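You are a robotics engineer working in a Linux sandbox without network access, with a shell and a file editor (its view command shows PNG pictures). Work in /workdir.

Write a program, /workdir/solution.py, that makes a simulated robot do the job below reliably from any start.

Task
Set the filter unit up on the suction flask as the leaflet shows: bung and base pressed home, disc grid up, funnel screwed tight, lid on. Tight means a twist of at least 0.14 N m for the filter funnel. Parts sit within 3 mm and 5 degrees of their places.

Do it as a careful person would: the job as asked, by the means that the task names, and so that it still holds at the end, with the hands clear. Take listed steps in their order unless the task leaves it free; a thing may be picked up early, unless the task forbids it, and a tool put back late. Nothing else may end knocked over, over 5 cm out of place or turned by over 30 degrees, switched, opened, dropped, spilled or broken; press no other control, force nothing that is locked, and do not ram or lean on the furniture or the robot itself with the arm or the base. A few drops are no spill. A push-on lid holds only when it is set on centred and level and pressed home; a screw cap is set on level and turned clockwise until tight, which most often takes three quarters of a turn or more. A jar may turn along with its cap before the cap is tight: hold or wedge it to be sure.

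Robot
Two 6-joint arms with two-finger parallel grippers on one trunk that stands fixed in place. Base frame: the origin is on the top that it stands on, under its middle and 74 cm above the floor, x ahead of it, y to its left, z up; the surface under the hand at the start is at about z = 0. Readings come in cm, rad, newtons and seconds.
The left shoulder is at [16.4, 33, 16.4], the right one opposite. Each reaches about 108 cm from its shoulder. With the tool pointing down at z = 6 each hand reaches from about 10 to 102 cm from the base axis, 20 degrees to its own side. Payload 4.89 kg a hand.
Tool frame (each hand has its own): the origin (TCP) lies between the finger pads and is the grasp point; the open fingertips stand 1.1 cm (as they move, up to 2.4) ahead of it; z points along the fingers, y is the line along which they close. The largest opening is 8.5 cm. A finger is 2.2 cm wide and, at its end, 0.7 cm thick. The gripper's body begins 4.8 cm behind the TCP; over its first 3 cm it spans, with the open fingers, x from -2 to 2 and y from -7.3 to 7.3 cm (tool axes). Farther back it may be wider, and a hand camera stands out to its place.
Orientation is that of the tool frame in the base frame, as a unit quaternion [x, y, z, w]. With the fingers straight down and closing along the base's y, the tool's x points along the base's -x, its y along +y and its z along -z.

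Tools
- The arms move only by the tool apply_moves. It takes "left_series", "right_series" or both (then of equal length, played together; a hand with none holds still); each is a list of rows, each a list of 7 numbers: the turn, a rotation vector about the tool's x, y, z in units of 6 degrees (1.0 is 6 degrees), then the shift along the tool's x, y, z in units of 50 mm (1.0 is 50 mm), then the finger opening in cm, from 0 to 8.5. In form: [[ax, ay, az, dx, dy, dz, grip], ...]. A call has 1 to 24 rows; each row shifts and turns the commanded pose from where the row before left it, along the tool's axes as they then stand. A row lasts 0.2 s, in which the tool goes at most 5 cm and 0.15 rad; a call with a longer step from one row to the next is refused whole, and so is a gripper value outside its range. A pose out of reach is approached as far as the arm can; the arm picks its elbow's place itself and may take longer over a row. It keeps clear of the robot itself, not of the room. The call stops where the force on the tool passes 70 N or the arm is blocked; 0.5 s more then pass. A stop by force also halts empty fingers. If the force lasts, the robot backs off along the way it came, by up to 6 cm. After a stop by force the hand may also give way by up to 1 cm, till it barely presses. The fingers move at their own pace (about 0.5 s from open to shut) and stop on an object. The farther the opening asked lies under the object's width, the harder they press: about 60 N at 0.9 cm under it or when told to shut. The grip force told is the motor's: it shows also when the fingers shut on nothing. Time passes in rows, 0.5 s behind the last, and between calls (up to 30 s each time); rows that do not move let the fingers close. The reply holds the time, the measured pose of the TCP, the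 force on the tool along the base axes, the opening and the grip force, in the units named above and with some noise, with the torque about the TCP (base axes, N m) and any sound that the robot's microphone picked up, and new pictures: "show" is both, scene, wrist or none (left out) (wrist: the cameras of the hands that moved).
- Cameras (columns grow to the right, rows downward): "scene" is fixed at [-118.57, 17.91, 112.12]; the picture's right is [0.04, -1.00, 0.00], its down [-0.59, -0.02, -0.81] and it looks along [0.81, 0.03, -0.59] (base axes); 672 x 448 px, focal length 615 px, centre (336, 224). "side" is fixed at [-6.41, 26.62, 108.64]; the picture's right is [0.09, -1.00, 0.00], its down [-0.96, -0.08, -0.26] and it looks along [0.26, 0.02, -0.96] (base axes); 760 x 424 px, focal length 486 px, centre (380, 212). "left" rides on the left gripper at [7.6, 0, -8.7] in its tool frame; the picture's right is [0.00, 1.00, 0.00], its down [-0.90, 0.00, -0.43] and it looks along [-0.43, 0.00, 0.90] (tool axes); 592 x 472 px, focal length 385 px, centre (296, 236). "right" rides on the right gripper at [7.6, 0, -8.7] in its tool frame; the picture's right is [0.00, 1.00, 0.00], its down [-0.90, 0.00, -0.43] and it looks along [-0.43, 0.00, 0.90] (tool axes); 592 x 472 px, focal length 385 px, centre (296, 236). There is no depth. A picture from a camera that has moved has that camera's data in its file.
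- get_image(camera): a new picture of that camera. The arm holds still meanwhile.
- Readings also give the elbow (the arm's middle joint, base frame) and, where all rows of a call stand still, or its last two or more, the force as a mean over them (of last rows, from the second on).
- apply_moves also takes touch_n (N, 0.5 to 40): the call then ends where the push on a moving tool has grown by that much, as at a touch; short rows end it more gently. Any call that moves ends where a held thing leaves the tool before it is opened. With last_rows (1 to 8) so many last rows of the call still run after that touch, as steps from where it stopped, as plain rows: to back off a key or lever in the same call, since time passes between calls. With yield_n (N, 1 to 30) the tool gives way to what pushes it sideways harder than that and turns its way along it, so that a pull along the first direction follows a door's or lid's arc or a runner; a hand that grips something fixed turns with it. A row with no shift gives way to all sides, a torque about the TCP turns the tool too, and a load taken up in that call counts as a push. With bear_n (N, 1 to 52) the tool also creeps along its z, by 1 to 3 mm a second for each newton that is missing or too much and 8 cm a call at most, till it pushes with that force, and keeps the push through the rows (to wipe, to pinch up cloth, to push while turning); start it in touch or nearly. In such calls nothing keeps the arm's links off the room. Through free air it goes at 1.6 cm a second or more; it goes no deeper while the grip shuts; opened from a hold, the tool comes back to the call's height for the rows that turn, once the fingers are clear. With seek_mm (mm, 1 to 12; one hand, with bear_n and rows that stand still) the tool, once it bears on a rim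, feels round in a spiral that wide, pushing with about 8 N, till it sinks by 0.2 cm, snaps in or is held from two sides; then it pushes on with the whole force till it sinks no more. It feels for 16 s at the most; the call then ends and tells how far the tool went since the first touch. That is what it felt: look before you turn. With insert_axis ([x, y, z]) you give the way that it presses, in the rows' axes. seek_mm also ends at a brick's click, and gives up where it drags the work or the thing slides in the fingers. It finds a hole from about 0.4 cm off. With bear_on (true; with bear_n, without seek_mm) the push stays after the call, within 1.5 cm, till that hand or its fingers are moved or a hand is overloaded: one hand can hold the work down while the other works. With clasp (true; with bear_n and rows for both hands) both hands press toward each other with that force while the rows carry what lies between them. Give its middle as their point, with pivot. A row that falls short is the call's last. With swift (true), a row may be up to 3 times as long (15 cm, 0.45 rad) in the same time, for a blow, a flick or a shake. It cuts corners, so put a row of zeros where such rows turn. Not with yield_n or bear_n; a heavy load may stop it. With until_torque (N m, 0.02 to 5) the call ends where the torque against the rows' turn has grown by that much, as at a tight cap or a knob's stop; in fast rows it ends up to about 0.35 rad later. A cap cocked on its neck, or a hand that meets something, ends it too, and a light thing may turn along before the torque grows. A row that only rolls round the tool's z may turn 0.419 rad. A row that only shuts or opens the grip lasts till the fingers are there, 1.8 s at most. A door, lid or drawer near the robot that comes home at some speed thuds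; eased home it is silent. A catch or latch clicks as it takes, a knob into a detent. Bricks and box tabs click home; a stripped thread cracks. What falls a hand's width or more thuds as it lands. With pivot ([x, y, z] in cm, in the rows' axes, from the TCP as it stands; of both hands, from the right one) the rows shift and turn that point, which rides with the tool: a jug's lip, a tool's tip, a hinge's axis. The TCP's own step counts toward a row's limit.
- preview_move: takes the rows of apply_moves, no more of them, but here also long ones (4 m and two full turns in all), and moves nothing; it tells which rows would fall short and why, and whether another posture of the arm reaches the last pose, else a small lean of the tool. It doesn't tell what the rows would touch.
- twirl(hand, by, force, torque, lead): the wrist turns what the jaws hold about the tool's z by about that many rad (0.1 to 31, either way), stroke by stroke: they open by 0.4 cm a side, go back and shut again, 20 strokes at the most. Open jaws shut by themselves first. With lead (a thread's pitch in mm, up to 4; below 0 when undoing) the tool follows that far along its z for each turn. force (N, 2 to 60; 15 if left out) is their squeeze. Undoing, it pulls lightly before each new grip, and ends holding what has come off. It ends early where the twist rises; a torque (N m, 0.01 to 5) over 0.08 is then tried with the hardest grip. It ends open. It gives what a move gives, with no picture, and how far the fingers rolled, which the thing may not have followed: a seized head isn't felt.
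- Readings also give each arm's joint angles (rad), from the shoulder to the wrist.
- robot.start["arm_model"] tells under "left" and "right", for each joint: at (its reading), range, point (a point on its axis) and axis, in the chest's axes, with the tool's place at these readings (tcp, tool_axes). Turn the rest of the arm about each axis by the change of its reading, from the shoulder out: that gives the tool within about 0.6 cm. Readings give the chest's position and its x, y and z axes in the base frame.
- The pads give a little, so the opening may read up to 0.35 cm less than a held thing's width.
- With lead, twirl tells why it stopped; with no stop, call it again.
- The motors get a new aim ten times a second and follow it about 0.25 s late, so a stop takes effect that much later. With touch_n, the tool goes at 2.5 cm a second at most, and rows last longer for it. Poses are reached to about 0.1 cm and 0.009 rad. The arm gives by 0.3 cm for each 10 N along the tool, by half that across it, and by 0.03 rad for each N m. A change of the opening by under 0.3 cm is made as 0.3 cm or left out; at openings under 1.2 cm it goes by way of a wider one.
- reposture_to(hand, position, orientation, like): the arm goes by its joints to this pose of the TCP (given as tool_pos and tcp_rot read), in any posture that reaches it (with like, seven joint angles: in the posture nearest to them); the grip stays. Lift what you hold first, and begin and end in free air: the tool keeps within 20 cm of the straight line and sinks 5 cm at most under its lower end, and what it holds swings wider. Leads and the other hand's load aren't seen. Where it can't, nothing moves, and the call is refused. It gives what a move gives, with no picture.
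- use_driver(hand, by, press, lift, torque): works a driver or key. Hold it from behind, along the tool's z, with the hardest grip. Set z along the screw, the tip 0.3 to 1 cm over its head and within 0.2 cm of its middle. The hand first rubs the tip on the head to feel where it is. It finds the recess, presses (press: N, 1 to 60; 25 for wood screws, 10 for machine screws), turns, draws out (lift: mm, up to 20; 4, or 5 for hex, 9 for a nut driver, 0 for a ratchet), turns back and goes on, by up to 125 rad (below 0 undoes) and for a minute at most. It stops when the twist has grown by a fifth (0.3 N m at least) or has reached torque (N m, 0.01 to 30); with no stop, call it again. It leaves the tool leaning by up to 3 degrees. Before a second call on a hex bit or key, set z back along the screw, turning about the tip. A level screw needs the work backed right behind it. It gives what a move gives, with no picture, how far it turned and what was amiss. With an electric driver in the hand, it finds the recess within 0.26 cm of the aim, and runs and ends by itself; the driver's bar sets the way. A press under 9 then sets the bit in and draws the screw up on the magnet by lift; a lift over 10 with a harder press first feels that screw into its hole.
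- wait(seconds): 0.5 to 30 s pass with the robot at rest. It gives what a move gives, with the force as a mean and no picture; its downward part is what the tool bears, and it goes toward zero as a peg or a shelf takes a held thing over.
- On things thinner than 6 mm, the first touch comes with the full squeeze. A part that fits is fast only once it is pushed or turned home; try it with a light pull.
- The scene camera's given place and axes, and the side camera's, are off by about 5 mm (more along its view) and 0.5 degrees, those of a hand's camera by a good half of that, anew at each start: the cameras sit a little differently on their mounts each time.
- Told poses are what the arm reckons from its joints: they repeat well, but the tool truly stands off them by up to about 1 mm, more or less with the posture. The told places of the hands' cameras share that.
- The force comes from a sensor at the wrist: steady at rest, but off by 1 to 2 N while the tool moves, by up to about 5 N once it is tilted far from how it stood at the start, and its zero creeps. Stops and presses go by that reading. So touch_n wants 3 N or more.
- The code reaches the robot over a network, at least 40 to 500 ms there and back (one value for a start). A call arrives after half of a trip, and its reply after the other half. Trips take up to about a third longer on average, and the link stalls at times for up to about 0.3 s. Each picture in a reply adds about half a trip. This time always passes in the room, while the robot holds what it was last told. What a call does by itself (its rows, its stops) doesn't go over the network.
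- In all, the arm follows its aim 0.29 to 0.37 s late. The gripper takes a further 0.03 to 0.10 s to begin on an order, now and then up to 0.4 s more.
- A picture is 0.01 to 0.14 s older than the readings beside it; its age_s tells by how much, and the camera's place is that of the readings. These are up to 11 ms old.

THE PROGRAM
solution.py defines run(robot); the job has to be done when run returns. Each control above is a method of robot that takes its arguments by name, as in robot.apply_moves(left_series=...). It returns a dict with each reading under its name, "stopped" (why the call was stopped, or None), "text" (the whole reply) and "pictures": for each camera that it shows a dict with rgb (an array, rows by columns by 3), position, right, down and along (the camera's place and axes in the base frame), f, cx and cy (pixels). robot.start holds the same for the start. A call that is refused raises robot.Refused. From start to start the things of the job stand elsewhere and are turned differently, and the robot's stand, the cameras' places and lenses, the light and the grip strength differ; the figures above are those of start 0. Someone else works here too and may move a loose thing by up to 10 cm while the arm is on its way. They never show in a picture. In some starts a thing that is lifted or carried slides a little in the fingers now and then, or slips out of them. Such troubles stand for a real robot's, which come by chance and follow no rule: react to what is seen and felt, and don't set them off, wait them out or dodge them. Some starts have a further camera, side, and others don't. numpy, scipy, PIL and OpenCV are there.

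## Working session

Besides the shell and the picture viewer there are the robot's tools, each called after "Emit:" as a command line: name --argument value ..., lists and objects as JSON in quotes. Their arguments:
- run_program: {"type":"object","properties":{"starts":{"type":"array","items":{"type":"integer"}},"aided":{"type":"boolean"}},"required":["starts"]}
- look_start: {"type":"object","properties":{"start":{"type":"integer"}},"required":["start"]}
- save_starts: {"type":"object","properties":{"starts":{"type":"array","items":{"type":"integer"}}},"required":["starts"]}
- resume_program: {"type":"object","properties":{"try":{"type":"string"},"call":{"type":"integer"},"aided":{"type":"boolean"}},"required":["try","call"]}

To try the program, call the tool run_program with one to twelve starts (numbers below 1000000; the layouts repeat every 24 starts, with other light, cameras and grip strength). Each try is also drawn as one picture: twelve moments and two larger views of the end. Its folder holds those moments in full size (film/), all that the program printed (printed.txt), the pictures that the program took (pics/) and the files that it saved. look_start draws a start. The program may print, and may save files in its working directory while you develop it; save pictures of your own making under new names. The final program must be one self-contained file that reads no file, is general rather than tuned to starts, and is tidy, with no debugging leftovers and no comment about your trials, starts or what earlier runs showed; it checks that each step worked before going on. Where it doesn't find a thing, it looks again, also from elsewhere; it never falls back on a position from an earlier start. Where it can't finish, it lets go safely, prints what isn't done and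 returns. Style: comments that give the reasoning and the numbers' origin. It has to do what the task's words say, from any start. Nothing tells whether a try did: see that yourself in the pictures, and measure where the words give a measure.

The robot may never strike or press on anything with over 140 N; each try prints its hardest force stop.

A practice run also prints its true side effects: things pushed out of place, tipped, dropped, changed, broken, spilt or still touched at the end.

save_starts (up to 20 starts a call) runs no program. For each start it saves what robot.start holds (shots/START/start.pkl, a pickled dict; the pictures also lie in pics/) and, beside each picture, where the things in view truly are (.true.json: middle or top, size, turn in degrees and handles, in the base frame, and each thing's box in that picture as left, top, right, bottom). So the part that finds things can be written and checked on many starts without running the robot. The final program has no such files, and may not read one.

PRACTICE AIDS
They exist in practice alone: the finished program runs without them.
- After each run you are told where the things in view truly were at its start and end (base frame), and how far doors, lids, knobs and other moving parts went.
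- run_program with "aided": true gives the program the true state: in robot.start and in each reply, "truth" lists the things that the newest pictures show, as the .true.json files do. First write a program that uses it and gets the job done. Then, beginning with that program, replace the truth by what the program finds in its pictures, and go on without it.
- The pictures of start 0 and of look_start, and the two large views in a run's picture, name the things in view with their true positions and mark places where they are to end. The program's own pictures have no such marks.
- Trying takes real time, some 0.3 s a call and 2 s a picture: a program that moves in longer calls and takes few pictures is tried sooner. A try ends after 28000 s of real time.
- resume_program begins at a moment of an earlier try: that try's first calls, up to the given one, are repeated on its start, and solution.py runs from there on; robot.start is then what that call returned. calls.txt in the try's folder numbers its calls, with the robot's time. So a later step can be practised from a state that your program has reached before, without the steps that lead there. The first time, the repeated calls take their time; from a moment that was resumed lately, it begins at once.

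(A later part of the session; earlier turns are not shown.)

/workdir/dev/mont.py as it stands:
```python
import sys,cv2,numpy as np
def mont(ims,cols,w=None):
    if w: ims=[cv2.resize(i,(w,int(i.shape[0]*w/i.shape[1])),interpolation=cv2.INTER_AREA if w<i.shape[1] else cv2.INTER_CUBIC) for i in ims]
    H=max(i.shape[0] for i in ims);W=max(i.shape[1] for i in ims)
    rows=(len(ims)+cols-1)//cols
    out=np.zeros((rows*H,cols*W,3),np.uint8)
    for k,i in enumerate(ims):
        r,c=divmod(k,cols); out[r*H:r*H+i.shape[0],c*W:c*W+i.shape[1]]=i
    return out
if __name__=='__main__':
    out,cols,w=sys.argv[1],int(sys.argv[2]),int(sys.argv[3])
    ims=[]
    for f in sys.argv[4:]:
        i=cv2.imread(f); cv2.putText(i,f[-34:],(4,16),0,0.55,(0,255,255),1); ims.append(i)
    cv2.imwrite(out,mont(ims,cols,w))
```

View /workdir/v/m1.png

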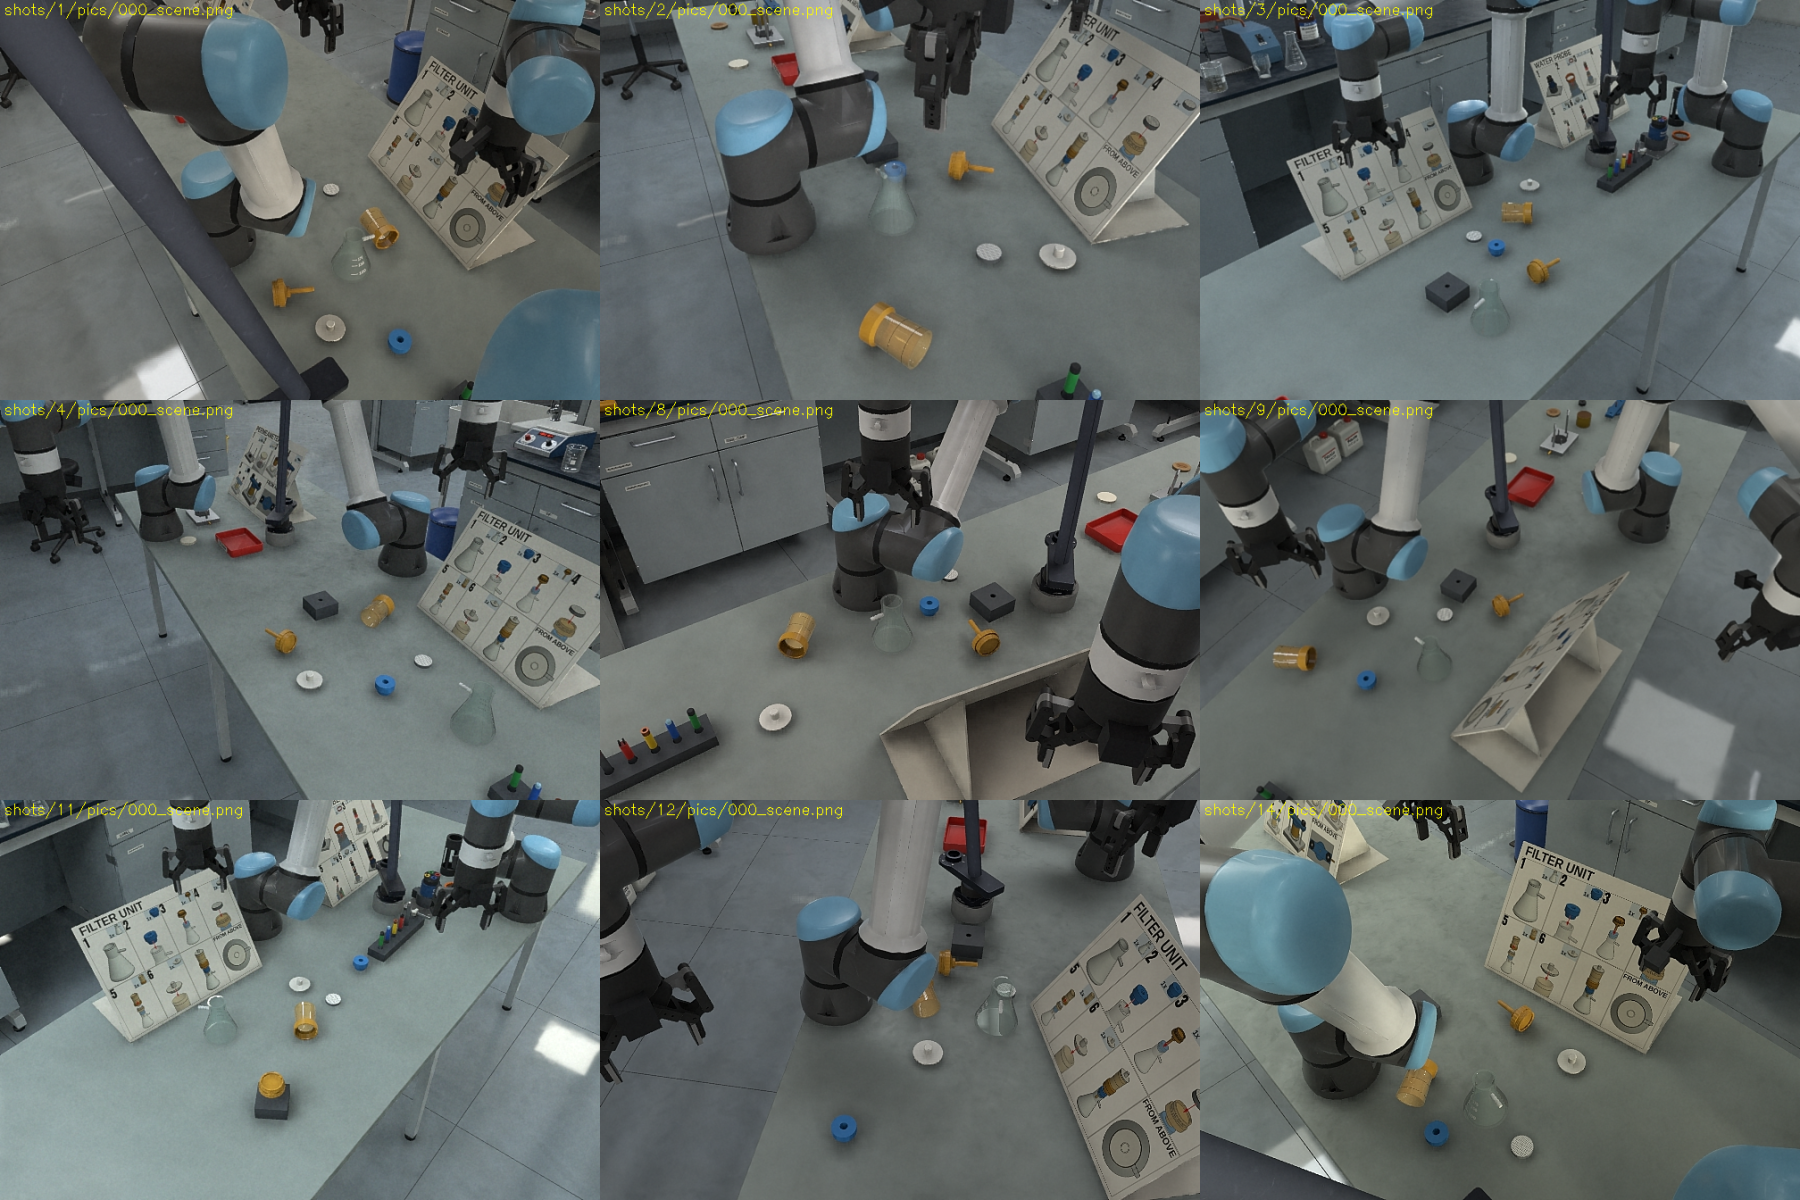

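Emit:
look_start --start 2

```text
time: 0.0
left_tool_pos: [47.44, -0.28, 28.1]
left_tcp_rot: [-0.001, 1.0, -0.001, -0.001]
left_force: [0.0, 0.0, 0.0]
left_moment: [0.0, 0.0, 0.0]
left_opening: 8.5
left_gripper_force: 0.1
left_joint angles: [0.567, 0.211, 0.0, 1.504, 1.714, 1.569, 0.569]
left_elbow: [13.09, 36.59, 58.0]
right_tool_pos: [38.89, -51.73, 34.24]
right_tcp_rot: [0.0, 1.0, -0.001, 0.0]
right_force: [0.0, 0.0, 0.0]
right_moment: [0.0, 0.0, 0.0]
right_opening: 8.5
right_gripper_force: 0.1
right_joint angles: [-0.689, -0.426, 0.0, 1.911, 1.487, 1.571, -0.689]
right_elbow: [-7.11, -30.3, 55.11]
chest position: [0.0, -0.01, 16.39]
chest axes: [[1.0, 0.0002, 0.0], [-0.0002, 1.0, 0.0], [0.0, 0.0, 1.0]]
pictures: runs/003_start2/pics/000_scene.png, runs/003_start2/pics/000_right.png, runs/003_start2/pics/000_left.png, runs/003_start2/pics/000_side.png
```

```bash
cd /workdir; python3 dev/mont.py v/m1.png 3 640 shots/{1,2,3,4,8,9,10,12,14,21,22,23}/pics/000_side.png
```

```text
(no output)
```

View /workdir/v/m1.png

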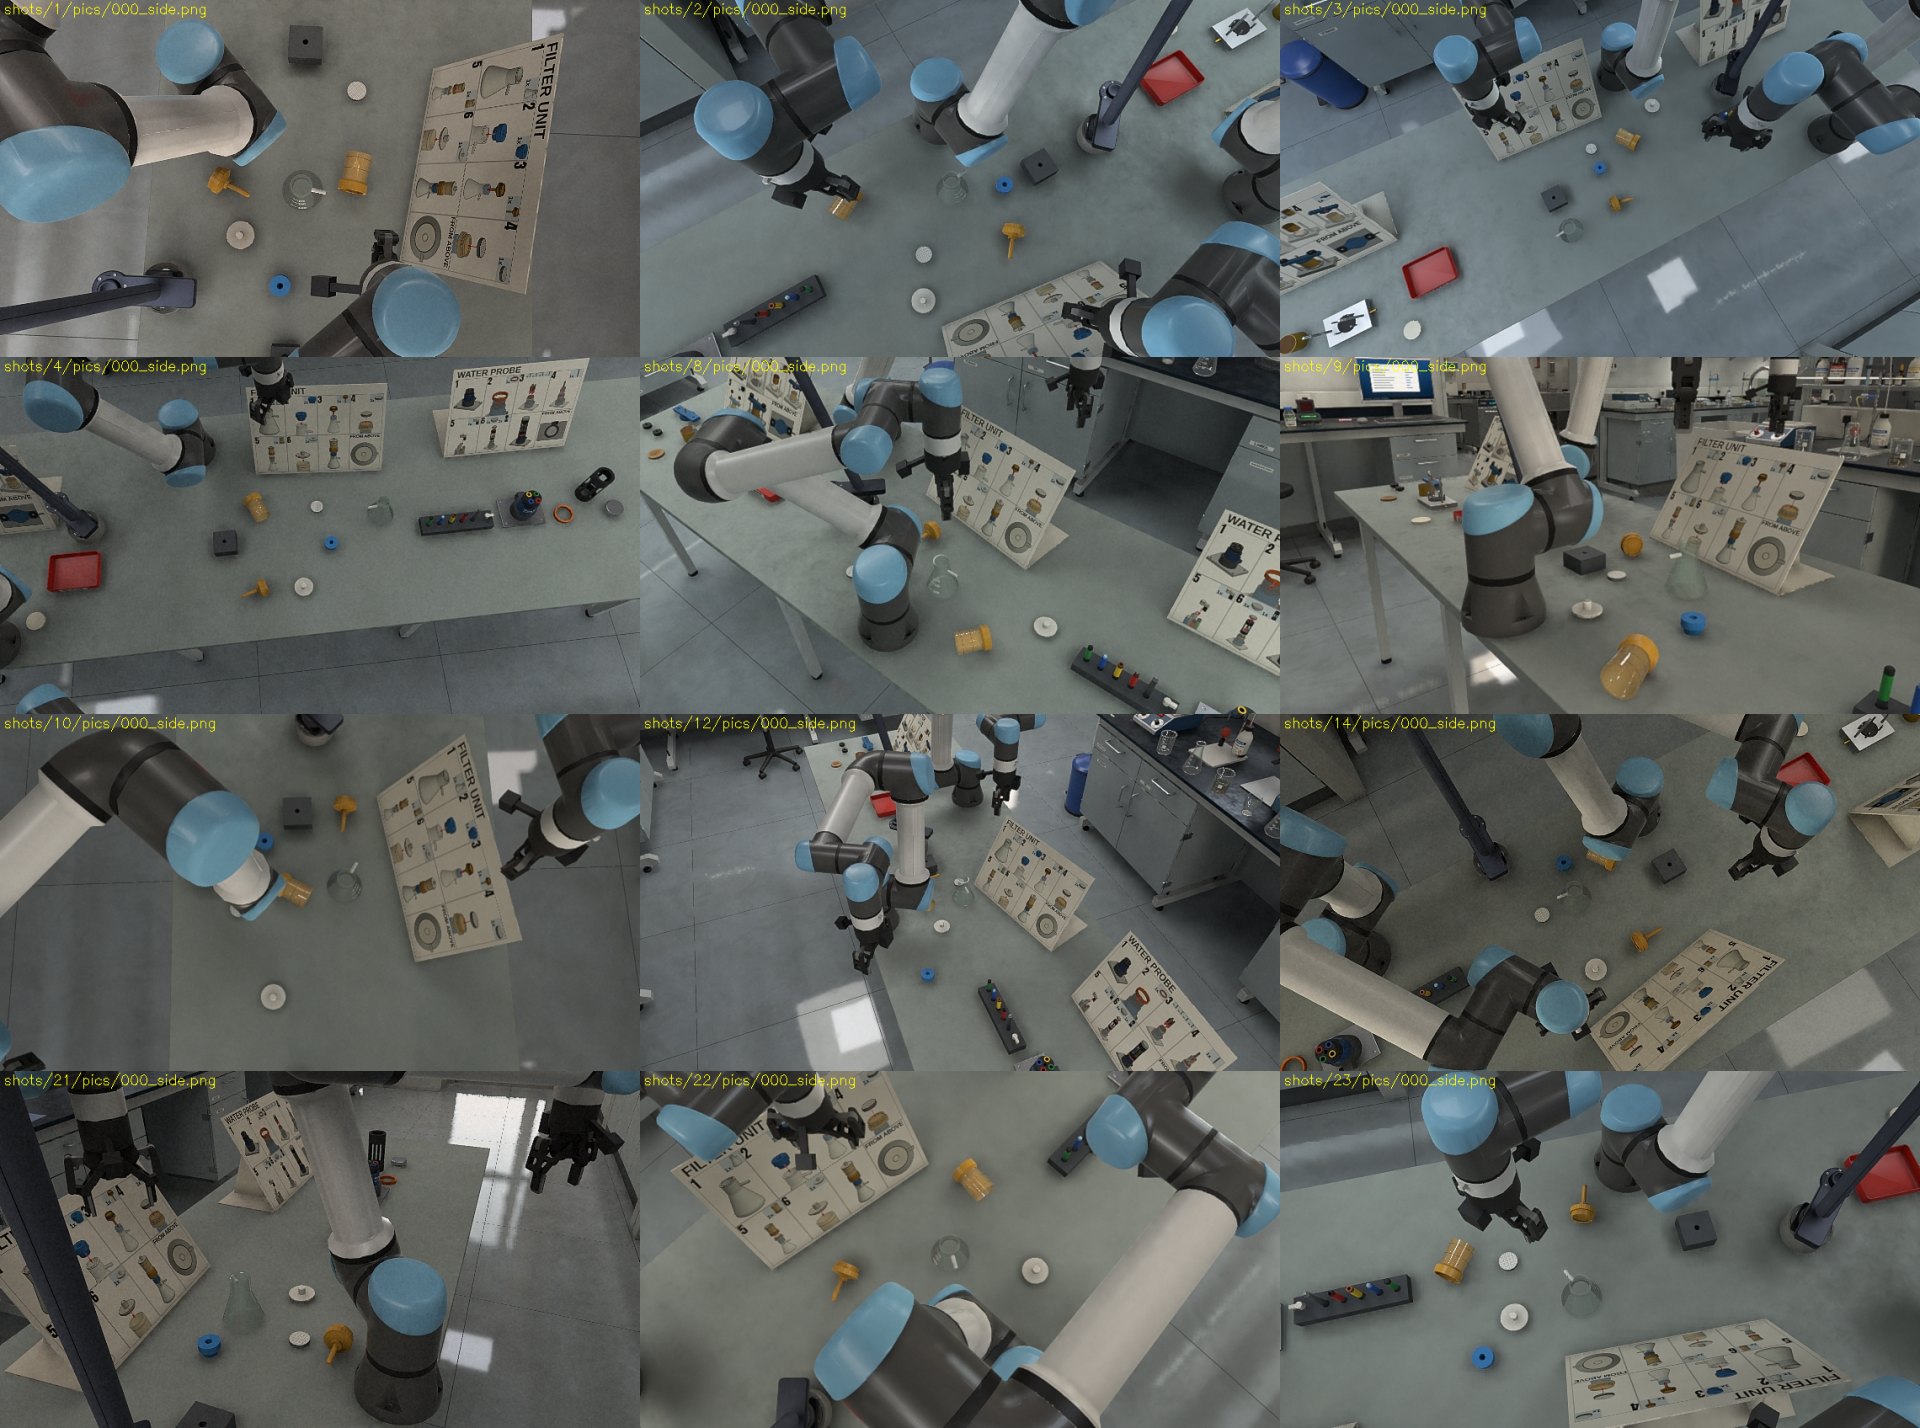

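```bash
cd /workdir; cat > solution.py <<'E'
import numpy as np, time, os
from scipy.spatial.transform import Rotation as Rot
def run(robot):
    S={'r':robot.start}
    def pose(h):
        r=S['r']; return np.array(r[h+'_tool_pos']),Rot.from_quat(r[h+'_tcp_rot']).as_matrix()
    def go(h,p,R,grip=8.5,show='none'):
        p0,R0=pose(h); p=np.array(p,float)
        rv=Rot.from_matrix(R0.T@R).as_rotvec()
        n=int(max(np.linalg.norm(p-p0)/4,np.linalg.norm(rv)/0.14))+1
        rows=[];Rk=R0
        for k in range(n):
            rows.append(list(rv/n/np.radians(6))+list(Rk.T@(p-p0)/n/5)+[grip]); Rk=Rk@Rot.from_rotvec(rv/n).as_matrix()
        t=time.time()
        for k in range(0,n,24):
            S['r']=robot.apply_moves(**{h+'_series':[[float(x) for x in r] for r in rows[k:k+24]]})
        p1,R1=pose(h)
        print('go',n,'err',np.round(p1-p,3),np.round(Rot.from_matrix(R1.T@R).as_rotvec(),4),S['r']['stopped'],'t',S['r']['time'],round(time.time()-t,2),S['r'][h+'_joint angles'])
    def look(h,target,dist,az,el):
        # camera looks along direction az, depressed by el
        a=np.array([np.cos(az)*np.cos(el),np.sin(az)*np.cos(el),-np.sin(el)])
        R=Rot.from_euler('z',az).as_matrix()@Rot.from_euler('y',-(np.pi/2-el-0.446)).as_matrix()@np.diag([-1,1,-1])
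        c=np.array(target)-a*dist
        go(h,c-R@np.array([7.6,0,-8.7]),R)
        t=time.time(); r=robot.get_image(camera=h); print('img',round(time.time()-t,2))
        return r
    print(os.getcwd(),os.cpu_count(),[a for a in dir(robot) if not a.startswith('_')])
    D=np.radians
    h='right'
    r=look(h,[35.5,-58.4,2.8],22,D(-15),D(65)); print(r.keys()); print(r['text']); print(r.get('truth'))
    look(h,[35.5,-58.4,2.8],20,D(75),D(80))
    look(h,[42.6,-35.7,0.5],17,D(20),D(70))
    look(h,[53.1,-32.6,1.3],18,D(20),D(65))
    look(h,[52.8,-4.3,13],42,D(37),D(40))
    look(h,[34.1,-15.5,2.8],30,D(60),D(70))
    look(h,[34.1,-15.5,2.8],19,D(96),D(80))
    look(h,[24.7,-33.2,11],25,D(96),D(80))
    look(h,[24.7,-33.2,11],19,D(96),D(65))
E
```

```text
(no output)
```

Emit:
run_program --starts '[2]' --aided true

```text
start 2: the program ran to its end; ended at 24 s after 18 calls; force stops 0; side effects: none; picture: runs/004_start2/film.png
truly, at the start (base frame, cm): suction flask middle [24.7, -33.2, 5.5], turned 147.0 degrees; filter disc middle [42.6, -35.7, 0.5], turned 37.0 degrees; funnel lid middle [53.1, -32.6, 1.3], turned 41.0 degrees; silicone bung middle [20.3, -20.6, 1.4], turned -45.0 degrees; filter base middle [34.1, -15.5, 2.8], turned 6.0 degrees; filter funnel middle [35.5, -58.4, 2.8], turned -15.0 degrees; filter leaflet middle [52.8, -4.3, 13.3], turned -53.0 degrees; green oxygen sensor middle [57.7, -59.1, 4.3], turned -45.0 degrees; blue acidity sensor middle [60.3, -61.6, 4.3], turned -45.0 degrees; yellow turbidity sensor middle [62.8, -64.2, 4.3], turned -45.0 degrees; red conductivity sensor middle [65.4, -66.7, 4.3], turned -45.0 degrees; sensor holder middle [64.4, -65.7, 2.5], turned -45.0 degrees; wiper shaft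 middle [67.9, -69.3, 5.5], turned -45.0 degrees
truly, at the end (base frame, cm): suction flask middle [25.6, -33.8, 5.5], turned 151.0 degrees; filter disc middle [42.6, -35.7, 0.5], turned 37.0 degrees; funnel lid middle [53.1, -32.6, 1.3], turned 41.0 degrees; silicone bung middle [20.3, -20.6, 1.4], turned -45.0 degrees; filter base middle [34.1, -15.5, 2.8], turned 6.0 degrees; filter funnel middle [35.5, -58.4, 2.8], turned -15.0 degrees; filter leaflet middle [52.8, -4.3, 13.3], turned -53.0 degrees; stem holder middle [13.1, -13.1, 1.8], turned -45.0 degrees; green oxygen sensor middle [57.7, -59.1, 4.3], turned -45.0 degrees
': [4.2, 4.2, 2.7], 'yaw': -45.0, 'tilt': 0, 'foot_top_z': [0.0, 2.7]}, {'name': 'filter base', 'centre': [34.1, -15.5, 2.8], 'size': [5.6, 5.6, 8.2], 'yaw': 6.0, 'tilt': 90, 'foot_top_z': [0.0, 5.6]}, {'name': 'filter funnel', 'centre': [35.5, -58.4, 2.8], 'size': [5.8, 5.8, 7.8], 'yaw': -15.0, 'tilt': 91, 'foot_top_z': [-0.1, 5.8]}, {'name': 'filter leaflet', 'centre': [52.8, -4.3, 13.3], 'size': [42.0, 19.3, 26.5], 'yaw': -53.0, 'tilt': 0, 'foot_top_z': [0.0, 26.5]}, {'name': 'green oxygen sensor', 'centre': [57.7, -59.1, 4.3], 'size': [1.2, 1.2, 7.8], 'yaw': -45.0, 'tilt': 0, 'foot_top_z': [0.4, 8.2]}, {'name': 'blue acidity sensor', 'centre': [60.3, -61.6, 4.3], 'size': [1.2, 1.2, 7.8], 'yaw': -45.0, 'tilt': 0, 'foot_top_z': [0.4, 8.2]}, {'name': 'yellow turbidity sensor', 'centre': [62.8, -64.2, 4.3], 'size': [1.2, 1.2, 7.8], 'yaw': -45.0, 'tilt': 0, 'foot_top_z': [0.4, 8.2]}, {'name': 'red conductivity sensor', 'centre': [65.4, -66.7, 4.3], 'size': [1.2, 1.2, 7.8], 'yaw': -45.0, 'tilt': 0, 'foot_top_z': [0.4, 8.2]}, {'name': 'sensor holder', 'centre': [64.4, -65.7, 2.5], 'size': [23.0, 5.6, 5.0], 'yaw': -45.0, 'tilt': 0, 'foot_top_z':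 [0.0, 5.0]}, {'name': 'wiper shaft', 'centre': [67.9, -69.3, 5.5], 'size': [1.2, 1.2, 10.2], 'yaw': -45.0, 'tilt': 0, 'foot_top_z': [0.4, 10.6]}, {'name': 'wiper brush', 'centre': [71.2, -72.6, 4.0], 'size': [2.8, 1.4, 2.8], 'yaw': -45.0, 'tilt': 1, 'foot_top_z': [2.6, 5.4]}]
go 12 err [0.018 0.016 0.053] [ 0.0007 -0.0034  0.0027] None t 6.0 1.91 [-0.686, -0.281, 0.0, 2.477, 2.311, 1.82, -2.012]
img 0.75
go 7 err [-0.003 -0.021 -0.04 ] [-0.005  -0.0014  0.0007] None t 8.8 1.44 [-0.15, -0.009, 0.0, 2.337, 2.244, 1.623, -0.497]
img 0.66
go 3 err [ 0.006 -0.039 -0.02 ] [ 0.0087 -0.005   0.0007] None t 10.9 0.98 [-0.089, 0.15, 0.0, 2.119, 2.253, 1.569, -0.438]
img 0.58
go 9 err [-0.146  0.052 -0.132] [-0.0096  0.0016 -0.0002] None t 14.1 1.76 [0.236, -0.583, 0.0, 2.121, 1.937, 1.414, -0.375]
img 0.98
go 5 err [ 0.019  0.134 -0.026] [-0.0018  0.0036  0.0054] None t 16.6 1.22 [0.384, -0.304, 0.0, 2.147, 1.772, 1.63, -0.667]
img 0.78
go 5 err [-0.063 -0.    -0.032] [ 0.0044 -0.0025  0.0001] None t 19.0 1.24 [0.595, 0.014, 0.0, 2.19, 2.066, 1.81, -1.063]
img 0.59
go 7 err [-0.032 -0.044 -0.061] [-0.0001  0.0043 -0.0005] None t 21.8 1.43 [0.124, -0.764, 0.0, 2.299, 1.529, 1.838, -1.552]
img 0.73
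go 2 err [ 0.046 -0.069  0.023] [-0.0051 -0.0019 -0.    ] None t 23.7 0.83 [-0.286, -0.915, 0.0, 2.454, 1.548, 1.58, -1.962]
img 0.58
```

```bash
cd /workdir; cut -c1-300 runs/004_start2/printed.txt | head -30; ls runs/004_start2 runs/004_start2/pics; head -5 runs/004_start2/calls.txt | cut -c1-200; python3 dev/mont.py v/m1.png 3 592 $(ls runs/004_start2/pics/*right.png | tail -9)
```

```text
/workdir/runs/004_start2 2 ['Refused', 'start']
go 6 err [-0.039  0.029 -0.026] [ 0.0049  0.0009 -0.001 ] None t 2.1 1.33 [-0.953, -0.379, 0.0, 2.417, 2.028, 1.573, -0.688]
img 0.66
dict_keys(['stopped', 'text', 'taken', 'truth', 'pictures'])
taken
[{'name': 'suction flask', 'centre': [25.6, -33.8, 5.5], 'size': [9.2, 8.7, 11.0], 'yaw': 151.0, 'tilt': 0, 'foot_top_z': [0.0, 11.0]}, {'name': 'filter disc', 'centre': [42.6, -35.7, 0.5], 'size': [4.1, 4.1, 0.9], 'yaw': 37.0, 'tilt': 0, 'foot_top_z': [0.0, 0.9]}, {'name': 'funnel lid', 'centre': [
go 12 err [0.018 0.016 0.053] [ 0.0007 -0.0034  0.0027] None t 6.0 1.91 [-0.686, -0.281, 0.0, 2.477, 2.311, 1.82, -2.012]
img 0.75
go 7 err [-0.003 -0.021 -0.04 ] [-0.005  -0.0014  0.0007] None t 8.8 1.44 [-0.15, -0.009, 0.0, 2.337, 2.244, 1.623, -0.497]
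img 0.66
go 3 err [ 0.006 -0.039 -0.02 ] [ 0.0087 -0.005   0.0007] None t 10.9 0.98 [-0.089, 0.15, 0.0, 2.119, 2.253, 1.569, -0.438]
img 0.58
go 9 err [-0.146  0.052 -0.132] [-0.0096  0.0016 -0.0002] None t 14.1 1.76 [0.236, -0.583, 0.0, 2.121, 1.937, 1.414, -0.375]
img 0.98
go 5 err [ 0.019  0.134 -0.026] [-0.0018  0.0036  0.0054] None t 16.6 1.22 [0.384, -0.304, 0.0, 2.147, 1.772, 1.63, -0.667]
img 0.78
go 5 err [-0.063 -0.    -0.032] [ 0.0044 -0.0025  0.0001] None t 19.0 1.24 [0.595, 0.014, 0.0, 2.19, 2.066, 1.81, -1.063]
img 0.59
go 7 err [-0.032 -0.044 -0.061] [-0.0001  0.0043 -0.0005] None t 21.8 1.43 [0.124, -0.764, 0.0, 2.299, 1.529, 1.838, -1.552]
img 0.73
go 2 err [ 0.046 -0.069  0.023] [-0.0051 -0.0019 -0.    ] None t 23.7 0.83 [-0.286, -0.915, 0.0, 2.454, 1.548, 1.58, -1.962]
img 0.58
runs/004_start2:
calls.txt
film
film.png
pics
printed.txt
solution.py

runs/004_start2/pics:
000_left.json
000_left.png
000_right.json
000_right.png
000_scene.json
000_scene.png
000_side.json
000_side.png
002_right.json
002_right.png
005_right.json
005_right.png
007_right.json
007_right.png
009_right.json
009_right.png
012_right.json
012_right.png
015_right.json
015_right.png
017_right.json
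017_right.png
020_right.json
020_right.png
022_right.json
022_right.png
1 2.1 s apply_moves
2 2.4 s get_image
3 6.0 s apply_moves
4 6.3 s get_image
5 8.8 s apply_moves
```

View /workdir/v/m1.png

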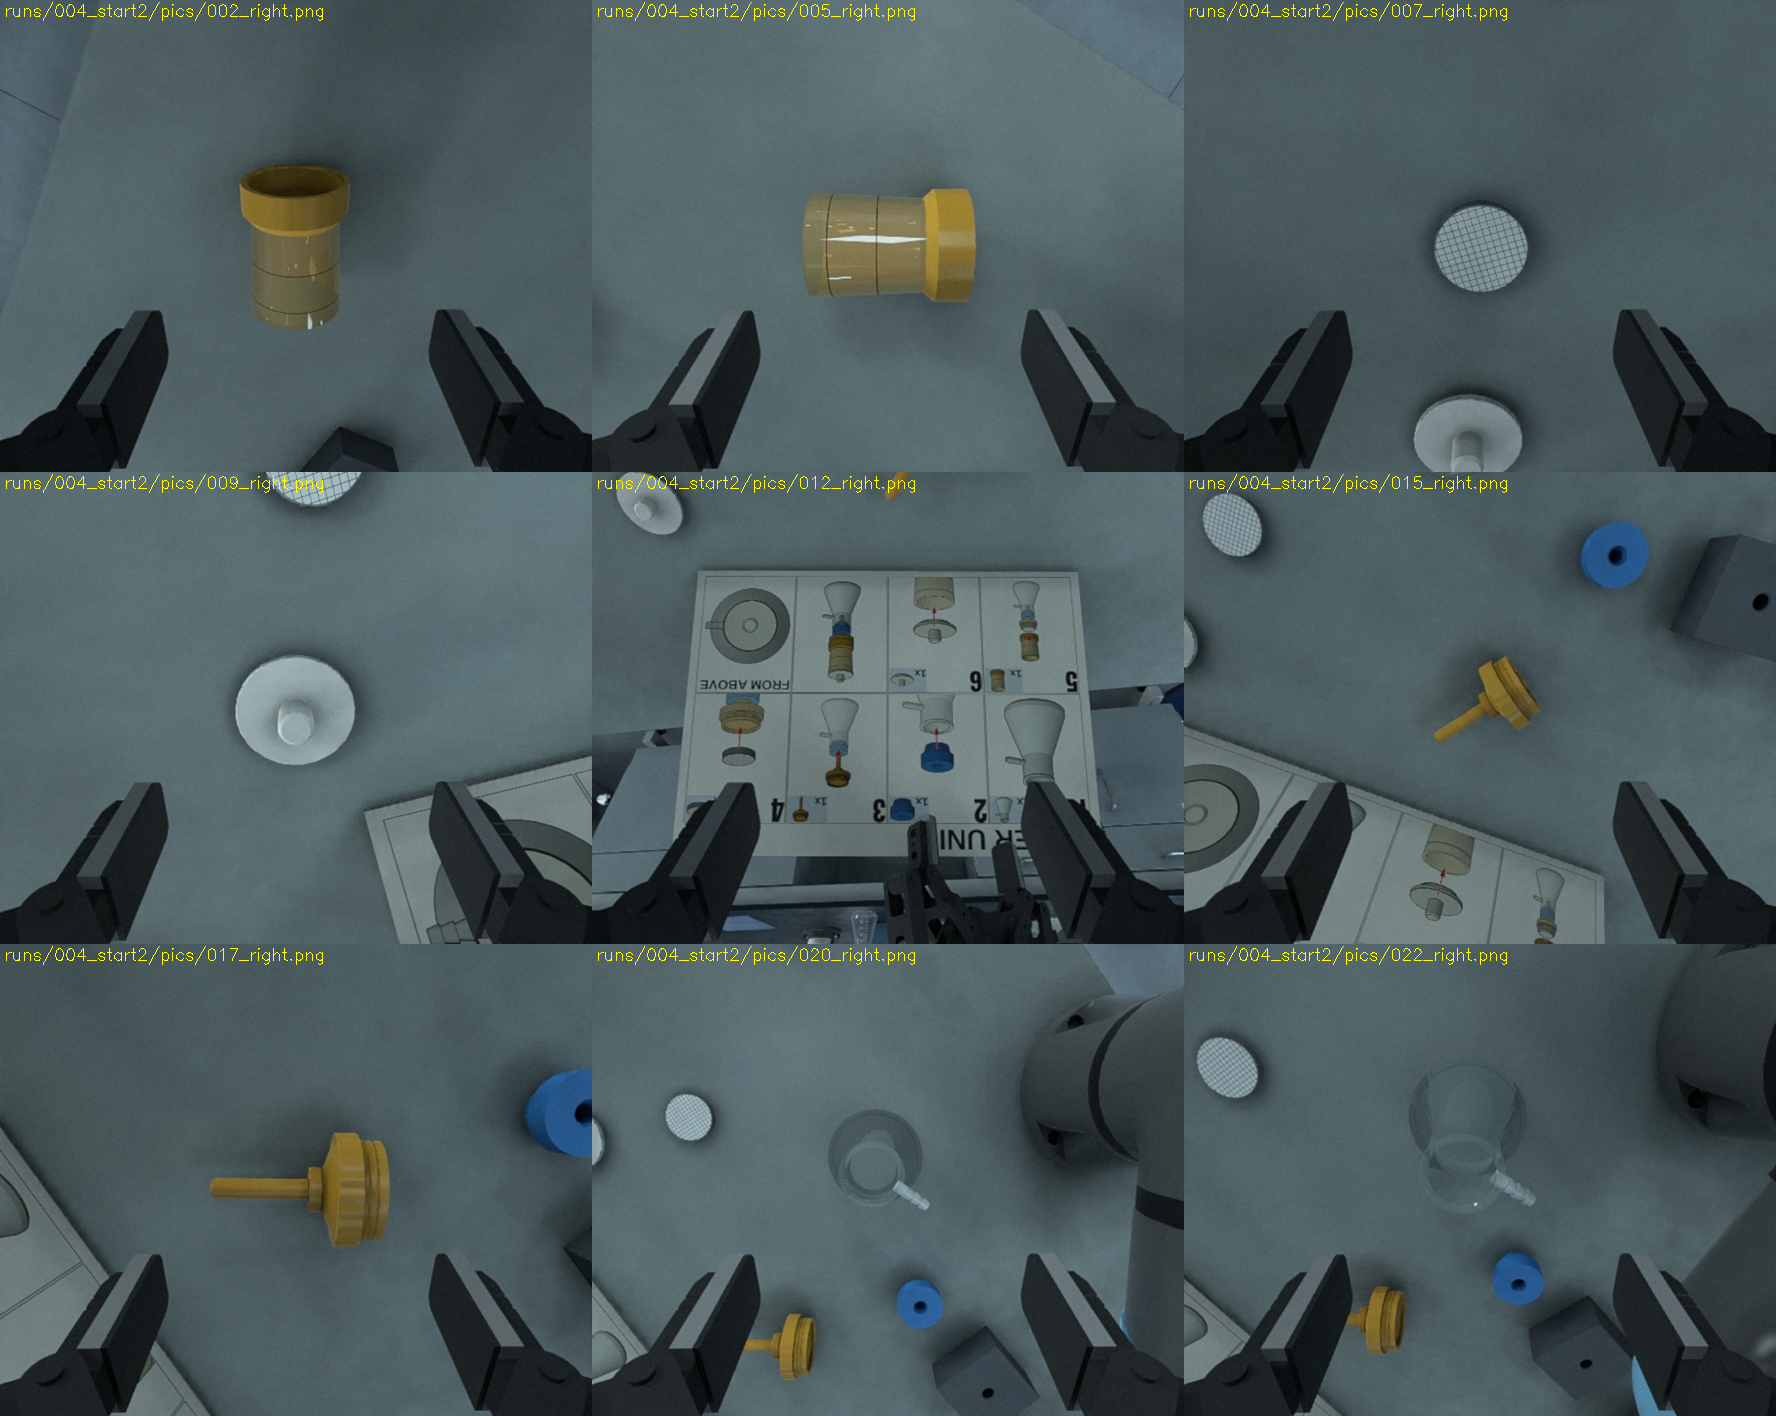

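```bash
cd /workdir; cat > dev/t_pole.py <<'E'
import pickle,cv2,numpy as np,sys
sys.path.insert(0,'dev')
from mont import mont
ims=[]
def proj(p,X):
    d=np.atleast_2d(X)-p['position']; z=d@p['along']
    return np.c_[p['cx']+p['f']*(d@p['right'])/z,p['cy']+p['f']*(d@p['down'])/z]
for s,c in[(1,'side'),(8,'scene'),(12,'scene'),(23,'side'),(0,'scene'),(0,'side'),(14,'side'),(12,'side')]:
    p=pickle.load(open(f'shots/{s}/start.pkl','rb'))['pictures'][c]
    im=np.clip(p['rgb'][...,::-1]*1.8,0,255).astype(np.uint8); K=2
    im=cv2.resize(im,None,fx=K,fy=K,interpolation=cv2.INTER_CUBIC)
    def line(P,col):
        cv2.polylines(im,[(proj(p,np.array(P,float))*K).astype(np.int32)],False,col,1)
    a=np.linspace(0,6.29,30)
    line(np.c_[5.5*np.cos(a),5.5*np.sin(a),0*a+4],(0,255,0))
    line([[7,3,10],[7,-3,10],[-11,-3,10],[-11,3,10],[7,3,10]],(0,255,255))
    line([[0,0,10],[-15,0,70]],(0,0,255))
    u,v=(proj(p,[-3,0,22])[0]*K).astype(int)
    im=cv2.copyMakeBorder(im,400,400,400,400,0)
    ims.append(im[v+400-220:v+400+220,u+400-200:u+400+200])
cv2.imwrite('v/m1.png',mont(ims,4))
E
python3 dev/t_pole.py
```

```text
(no output)
```

View /workdir/v/m1.png

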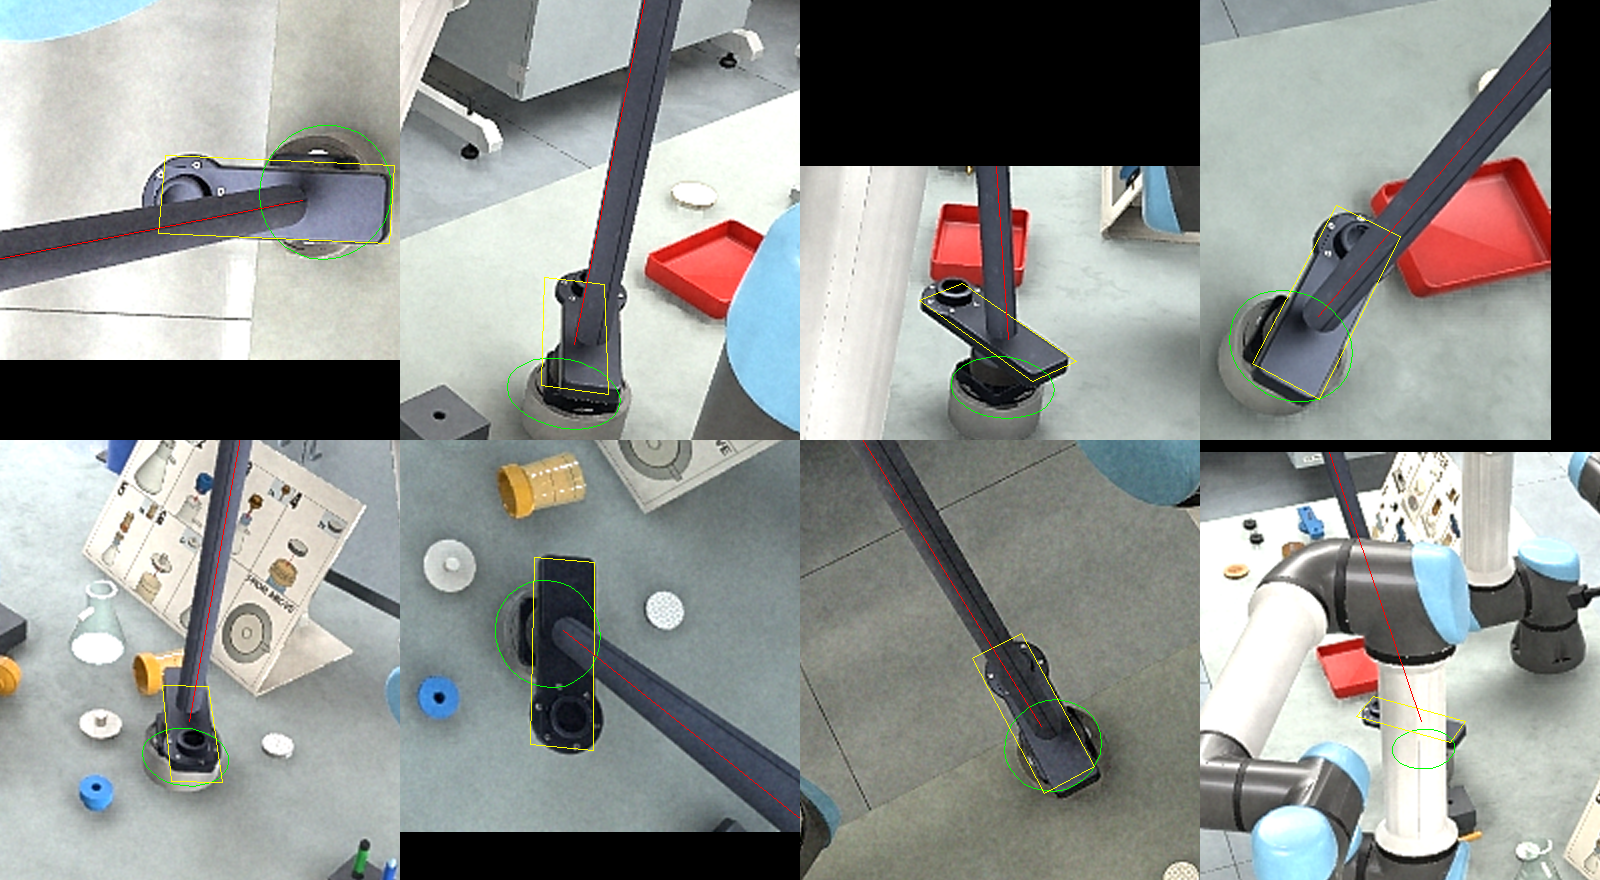

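```bash
cd /workdir; mkdir -p src; cat > dev/kin.py <<'E'
import numpy as np
from scipy.spatial.transform import Rotation as Rot
Z=np.array([0,0,1.])
FOOT=np.array([6.,-42.,16.4])
LO=np.array([-2.967,-1.658,0.035,-1.152,-2.967,-3.054]);HI=np.array([2.967,1.955,2.862,4.765,2.967,3.054])
def fk(h,q):
    q=np.atleast_2d(q); c,s=np.cos(q),np.sin(q); o=0*c[:,0]
    rad=np.c_[c[:,0],s[:,0],o]; n=np.c_[-s[:,0],c[:,0],o]
    d=lambda a:np.sin(a)[:,None]*rad+np.cos(a)[:,None]*Z
    up,fo=d(q[:,1]),d(q[:,1]+q[:,2]); psi=q[:,1]+q[:,2]-q[:,3]
    e=d(psi+np.pi/2); dn=d(psi+np.pi)
    z=dn*s[:,4:5]+n*c[:,4:5]
    x=-e*c[:,5:6]-np.cross(z,e)*s[:,5:6]
    p=FOOT+42.5*up+39.2*fo+13.4*n+10*e+24.2*z
    R=np.stack([x,np.cross(z,x),z],-1)
    if h=='left':
        m=np.array([1,-1,1.]); p=p*m; R=R*m[:,None]*m
    return p,R
if __name__=='__main__':
    import pickle
    for i in range(0,24,3):
        s=pickle.load(open(f'shots/{i}/start.pkl','rb'))
        for h in('left','right'):
            q=np.delete(s[h+'_joint angles'],2); p,R=fk(h,q)
            print(i,h,np.round(p[0]-s[h+'_tool_pos'],2),np.round(Rot.from_matrix(R[0].T@Rot.from_quat(s[h+'_tcp_rot']).as_matrix()).as_rotvec(),3),q,s['pictures'][h]['f'],s['pictures'][h]['rgb'].shape,np.round((s['pictures'][h]['position']-s[h+'_tool_pos'])@R[0],2))
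E
python3 dev/kin.py
cat > dev/basic.py <<'E'
import numpy as np, time, os, pickle
from scipy.spatial.transform import Rotation as Rot
D=np.radians
DOWN=np.diag([-1,1,-1.])
def rz(a): return Rot.from_euler('z',a).as_matrix()
def ry(a): return Rot.from_euler('y',a).as_matrix()
def rx(a): return Rot.from_euler('x',a).as_matrix()
class B:
    def __init__(s,robot):
        s.robot=robot; s.r=robot.start; s.grip={'left':8.5,'right':8.5}; s.shots=[]
        if 'left_tool_pos' not in s.r: s.r=robot.wait(seconds=0.5)
    def pose(s,h):
        return np.array(s.r[h+'_tool_pos']),Rot.from_quat(s.r[h+'_tcp_rot']).as_matrix()
    def rep(s,h,tag):
        r=s.r; extra=[l for l in r['text'].split('\n') if not l.startswith(('left_','right_','chest','time'))]
        print(tag,'t',r['time'],r[h+'_tool_pos'],'F',r[h+'_force'],'M',r[h+'_moment'],'op',r[h+'_opening'],r[h+'_gripper_force'],extra)
    def go(s,h,p,R=None,grip=None,step=4,quiet=False,**kw):
        if grip is not None: s.grip[h]=grip
        p0,R0=s.pose(h); p=np.array(p,float)
        if R is None: R=R0
        rv=Rot.from_matrix(R0.T@R).as_rotvec()
        n=int(max(np.linalg.norm(p-p0)/step,np.linalg.norm(rv)/0.14))+1
        rows=[];Rk=R0
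        for k in range(n):
            rows.append(list(rv/n/np.radians(6))+list(Rk.T@(p-p0)/n/5)+[s.grip[h]]); Rk=Rk@Rot.from_rotvec(rv/n).as_matrix()
        for k in range(0,n,24):
            s.r=s.robot.apply_moves(**{h+'_series':[[float(x) for x in r] for r in rows[k:k+24]]},**kw)
            if s.r['stopped']: break
        if not quiet or s.r['stopped']: s.rep(h,'go %s'%np.round(p,2))
    def still(s,h,n=1,grip=None,**kw):
        if grip is not None: s.grip[h]=grip
        s.r=s.robot.apply_moves(**{h+'_series':[[0,0,0,0,0,0,s.grip[h]]]*n},**kw); s.rep(h,'still')
    def pic(s,h,tag=''):
        r=s.robot.get_image(camera=h); s.truth={t['name']:t for t in r.get('truth',[])}
        s.shots.append(dict(r['pictures'][h],hand=h,tag=tag,truth=s.truth,read={k:v for k,v in s.r.items() if k!='pictures'})); pickle.dump(s.shots,open('shots.pkl','wb'))
        return r
    def tr(s,*names):
        for n in names:
            for k,t in s.truth.items():
                if n in k: print('   TRUE',k,t['centre'],t['yaw'],t['tilt'],t['foot_top_z'],{a:b for a,b in t.items() if a not in('name','centre','size','yaw','tilt','foot_top_z')})
    def look(s,h,target,dist,az,el,flip=False,tag=''):
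        az,el=D(az),D(el)
        a=np.array([np.cos(az)*np.cos(el),np.sin(az)*np.cos(el),-np.sin(el)])
        if flip: R=rz(az)@ry(-(np.pi/2-el+0.446))@DOWN@rz(np.pi)
        else: R=rz(az)@ry(-(np.pi/2-el-0.446))@DOWN
        s.go(h,np.array(target)-a*dist-R@np.array([7.6,0,-8.7]),R,quiet=True)
        return s.pic(h,tag)
E
cat > solution.py <<'E'
import sys; sys.path.insert(0,'/workdir/dev')
from basic import *
def run(robot):
    b=B(robot)
    # gripper pictures: the left hand is looked at by the right
    b.go('right',[48,-50,42],DOWN)
    b.go('left',[56,5,30],rz(D(90))@DOWN)
    b.look('right',[56,5,38],38,90,0,tag='grip front')
    b.still('left',3,grip=4.0); b.pic('right'); b.pic('left')
    b.still('left',3,grip=0.0); b.pic('right'); b.pic('left')
    b.go('left',[56,5,30],DOWN,grip=8.5); b.pic('right')
    b.go('left',[45,35,35],DOWN)
    b.look('right',[45,35,45],70,90,0,tag='arm')
    for k in range(3):
        print(robot.preview_move(right_series=[[[0,0,0,0,0,-2,8.5]]*6,[[0,0,0,2,0,0,8.5]]*6,[[0,0,0,0,2,0,8.5]]*6][k]))
E
```

```text
0 left [-0.    0.   -0.01] [ 0. -0.  0.] [-0.857 -0.15   1.81   1.66   1.571 -0.857] 385.4 (472, 592, 3) [ 7.66 -0.06 -8.68]
0 right [0.02 0.   0.01] [-0.  0. -0.] [0.696 0.361 1.297 1.658 1.571 0.698] 385.4 (472, 592, 3) [ 7.61 -0.09 -8.71]
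3 left [ 0.05  0.02 -0.03] [ 0.  0. -0.] [0.714 0.133 1.452 1.585 1.571 0.714] 385.4 (472, 592, 3) [ 7.55  0.06 -8.68]
3 right [0.04 0.01 0.02] [-0.001  0.001  0.002] [-0.693 -0.051  1.745  1.695  1.571 -0.695] 385.4 (472, 592, 3) [ 7.63  0.09 -8.7 ]
6 left [-0.04 -0.03 -0.  ] [ 0.  0. -0.] [0.51  0.377 1.168 1.545 1.571 0.51 ] 385.4 (472, 592, 3) [ 7.62  0.08 -8.67]
6 right [ 0.   -0.03  0.01] [ 0.001 -0.001  0.   ] [-0.791 -0.361  2.044  1.682  1.571 -0.791] 385.4 (472, 592, 3) [ 7.71  0.09 -8.67]
9 left [-0.01  0.05 -0.08] [ 0.    -0.002 -0.   ] [0.005 0.257 1.473 1.726 1.571 0.005] 385.4 (472, 592, 3) [ 7.62 -0.08 -8.66]
9 right [-0.03 -0.02 -0.02] [ 0.    -0.001  0.   ] [-0.674 -0.538  1.934  1.395  1.571 -0.674] 385.4 (472, 592, 3) [ 7.57 -0.04 -8.7 ]
12 left [-0.03 -0.03  0.06] [-0.001  0.002  0.   ] [0.744 0.169 1.333 1.504 1.571 0.744] 385.4 (472, 592, 3) [ 7.69 -0.07 -8.68]
12 right [-0.01 -0.03 -0.02] [-0. -0.  0.] [-1.293 -0.204  1.773  1.569  1.571 -1.293] 385.4 (472, 592, 3) [ 7.62 -0.07 -8.72]
15 left [-0.08  0.04  0.03] [0.001 0.    0.   ] [-1.304 -0.218  1.714  1.497  1.571 -1.304] 385.4 (472, 592, 3) [ 7.74 -0.03 -8.67]
15 right [-0.03  0.04  0.01] [0.    0.001 0.002] [0.597 0.237 1.382 1.62  1.571 0.597] 385.4 (472, 592, 3) [ 7.67 -0.12 -8.71]
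18 left [ 0.01 -0.03  0.07] [-0.001  0.002  0.   ] [0.724 0.143 1.431 1.576 1.571 0.724] 385.4 (472, 592, 3) [ 7.67 -0.07 -8.71]
18 right [-0.    0.01 -0.02] [-0.001  0.001 -0.   ] [-0.698 -0.304  1.909  1.606  1.571 -0.698] 385.4 (472, 592, 3) [ 7.6 -0.1 -8.7]
21 left [ 0.01 -0.02 -0.05] [ 0.001 -0.001 -0.   ] [0.738 0.171 1.543 1.712 1.571 0.738] 385.4 (472, 592, 3) [ 7.69  0.04 -8.66]
21 right [-0.02  0.   -0.  ] [0.    0.001 0.001] [-1.674 -0.297  1.988  1.693  1.574 -1.669] 385.4 (472, 592, 3) [ 7.7  -0.06 -8.71]
```

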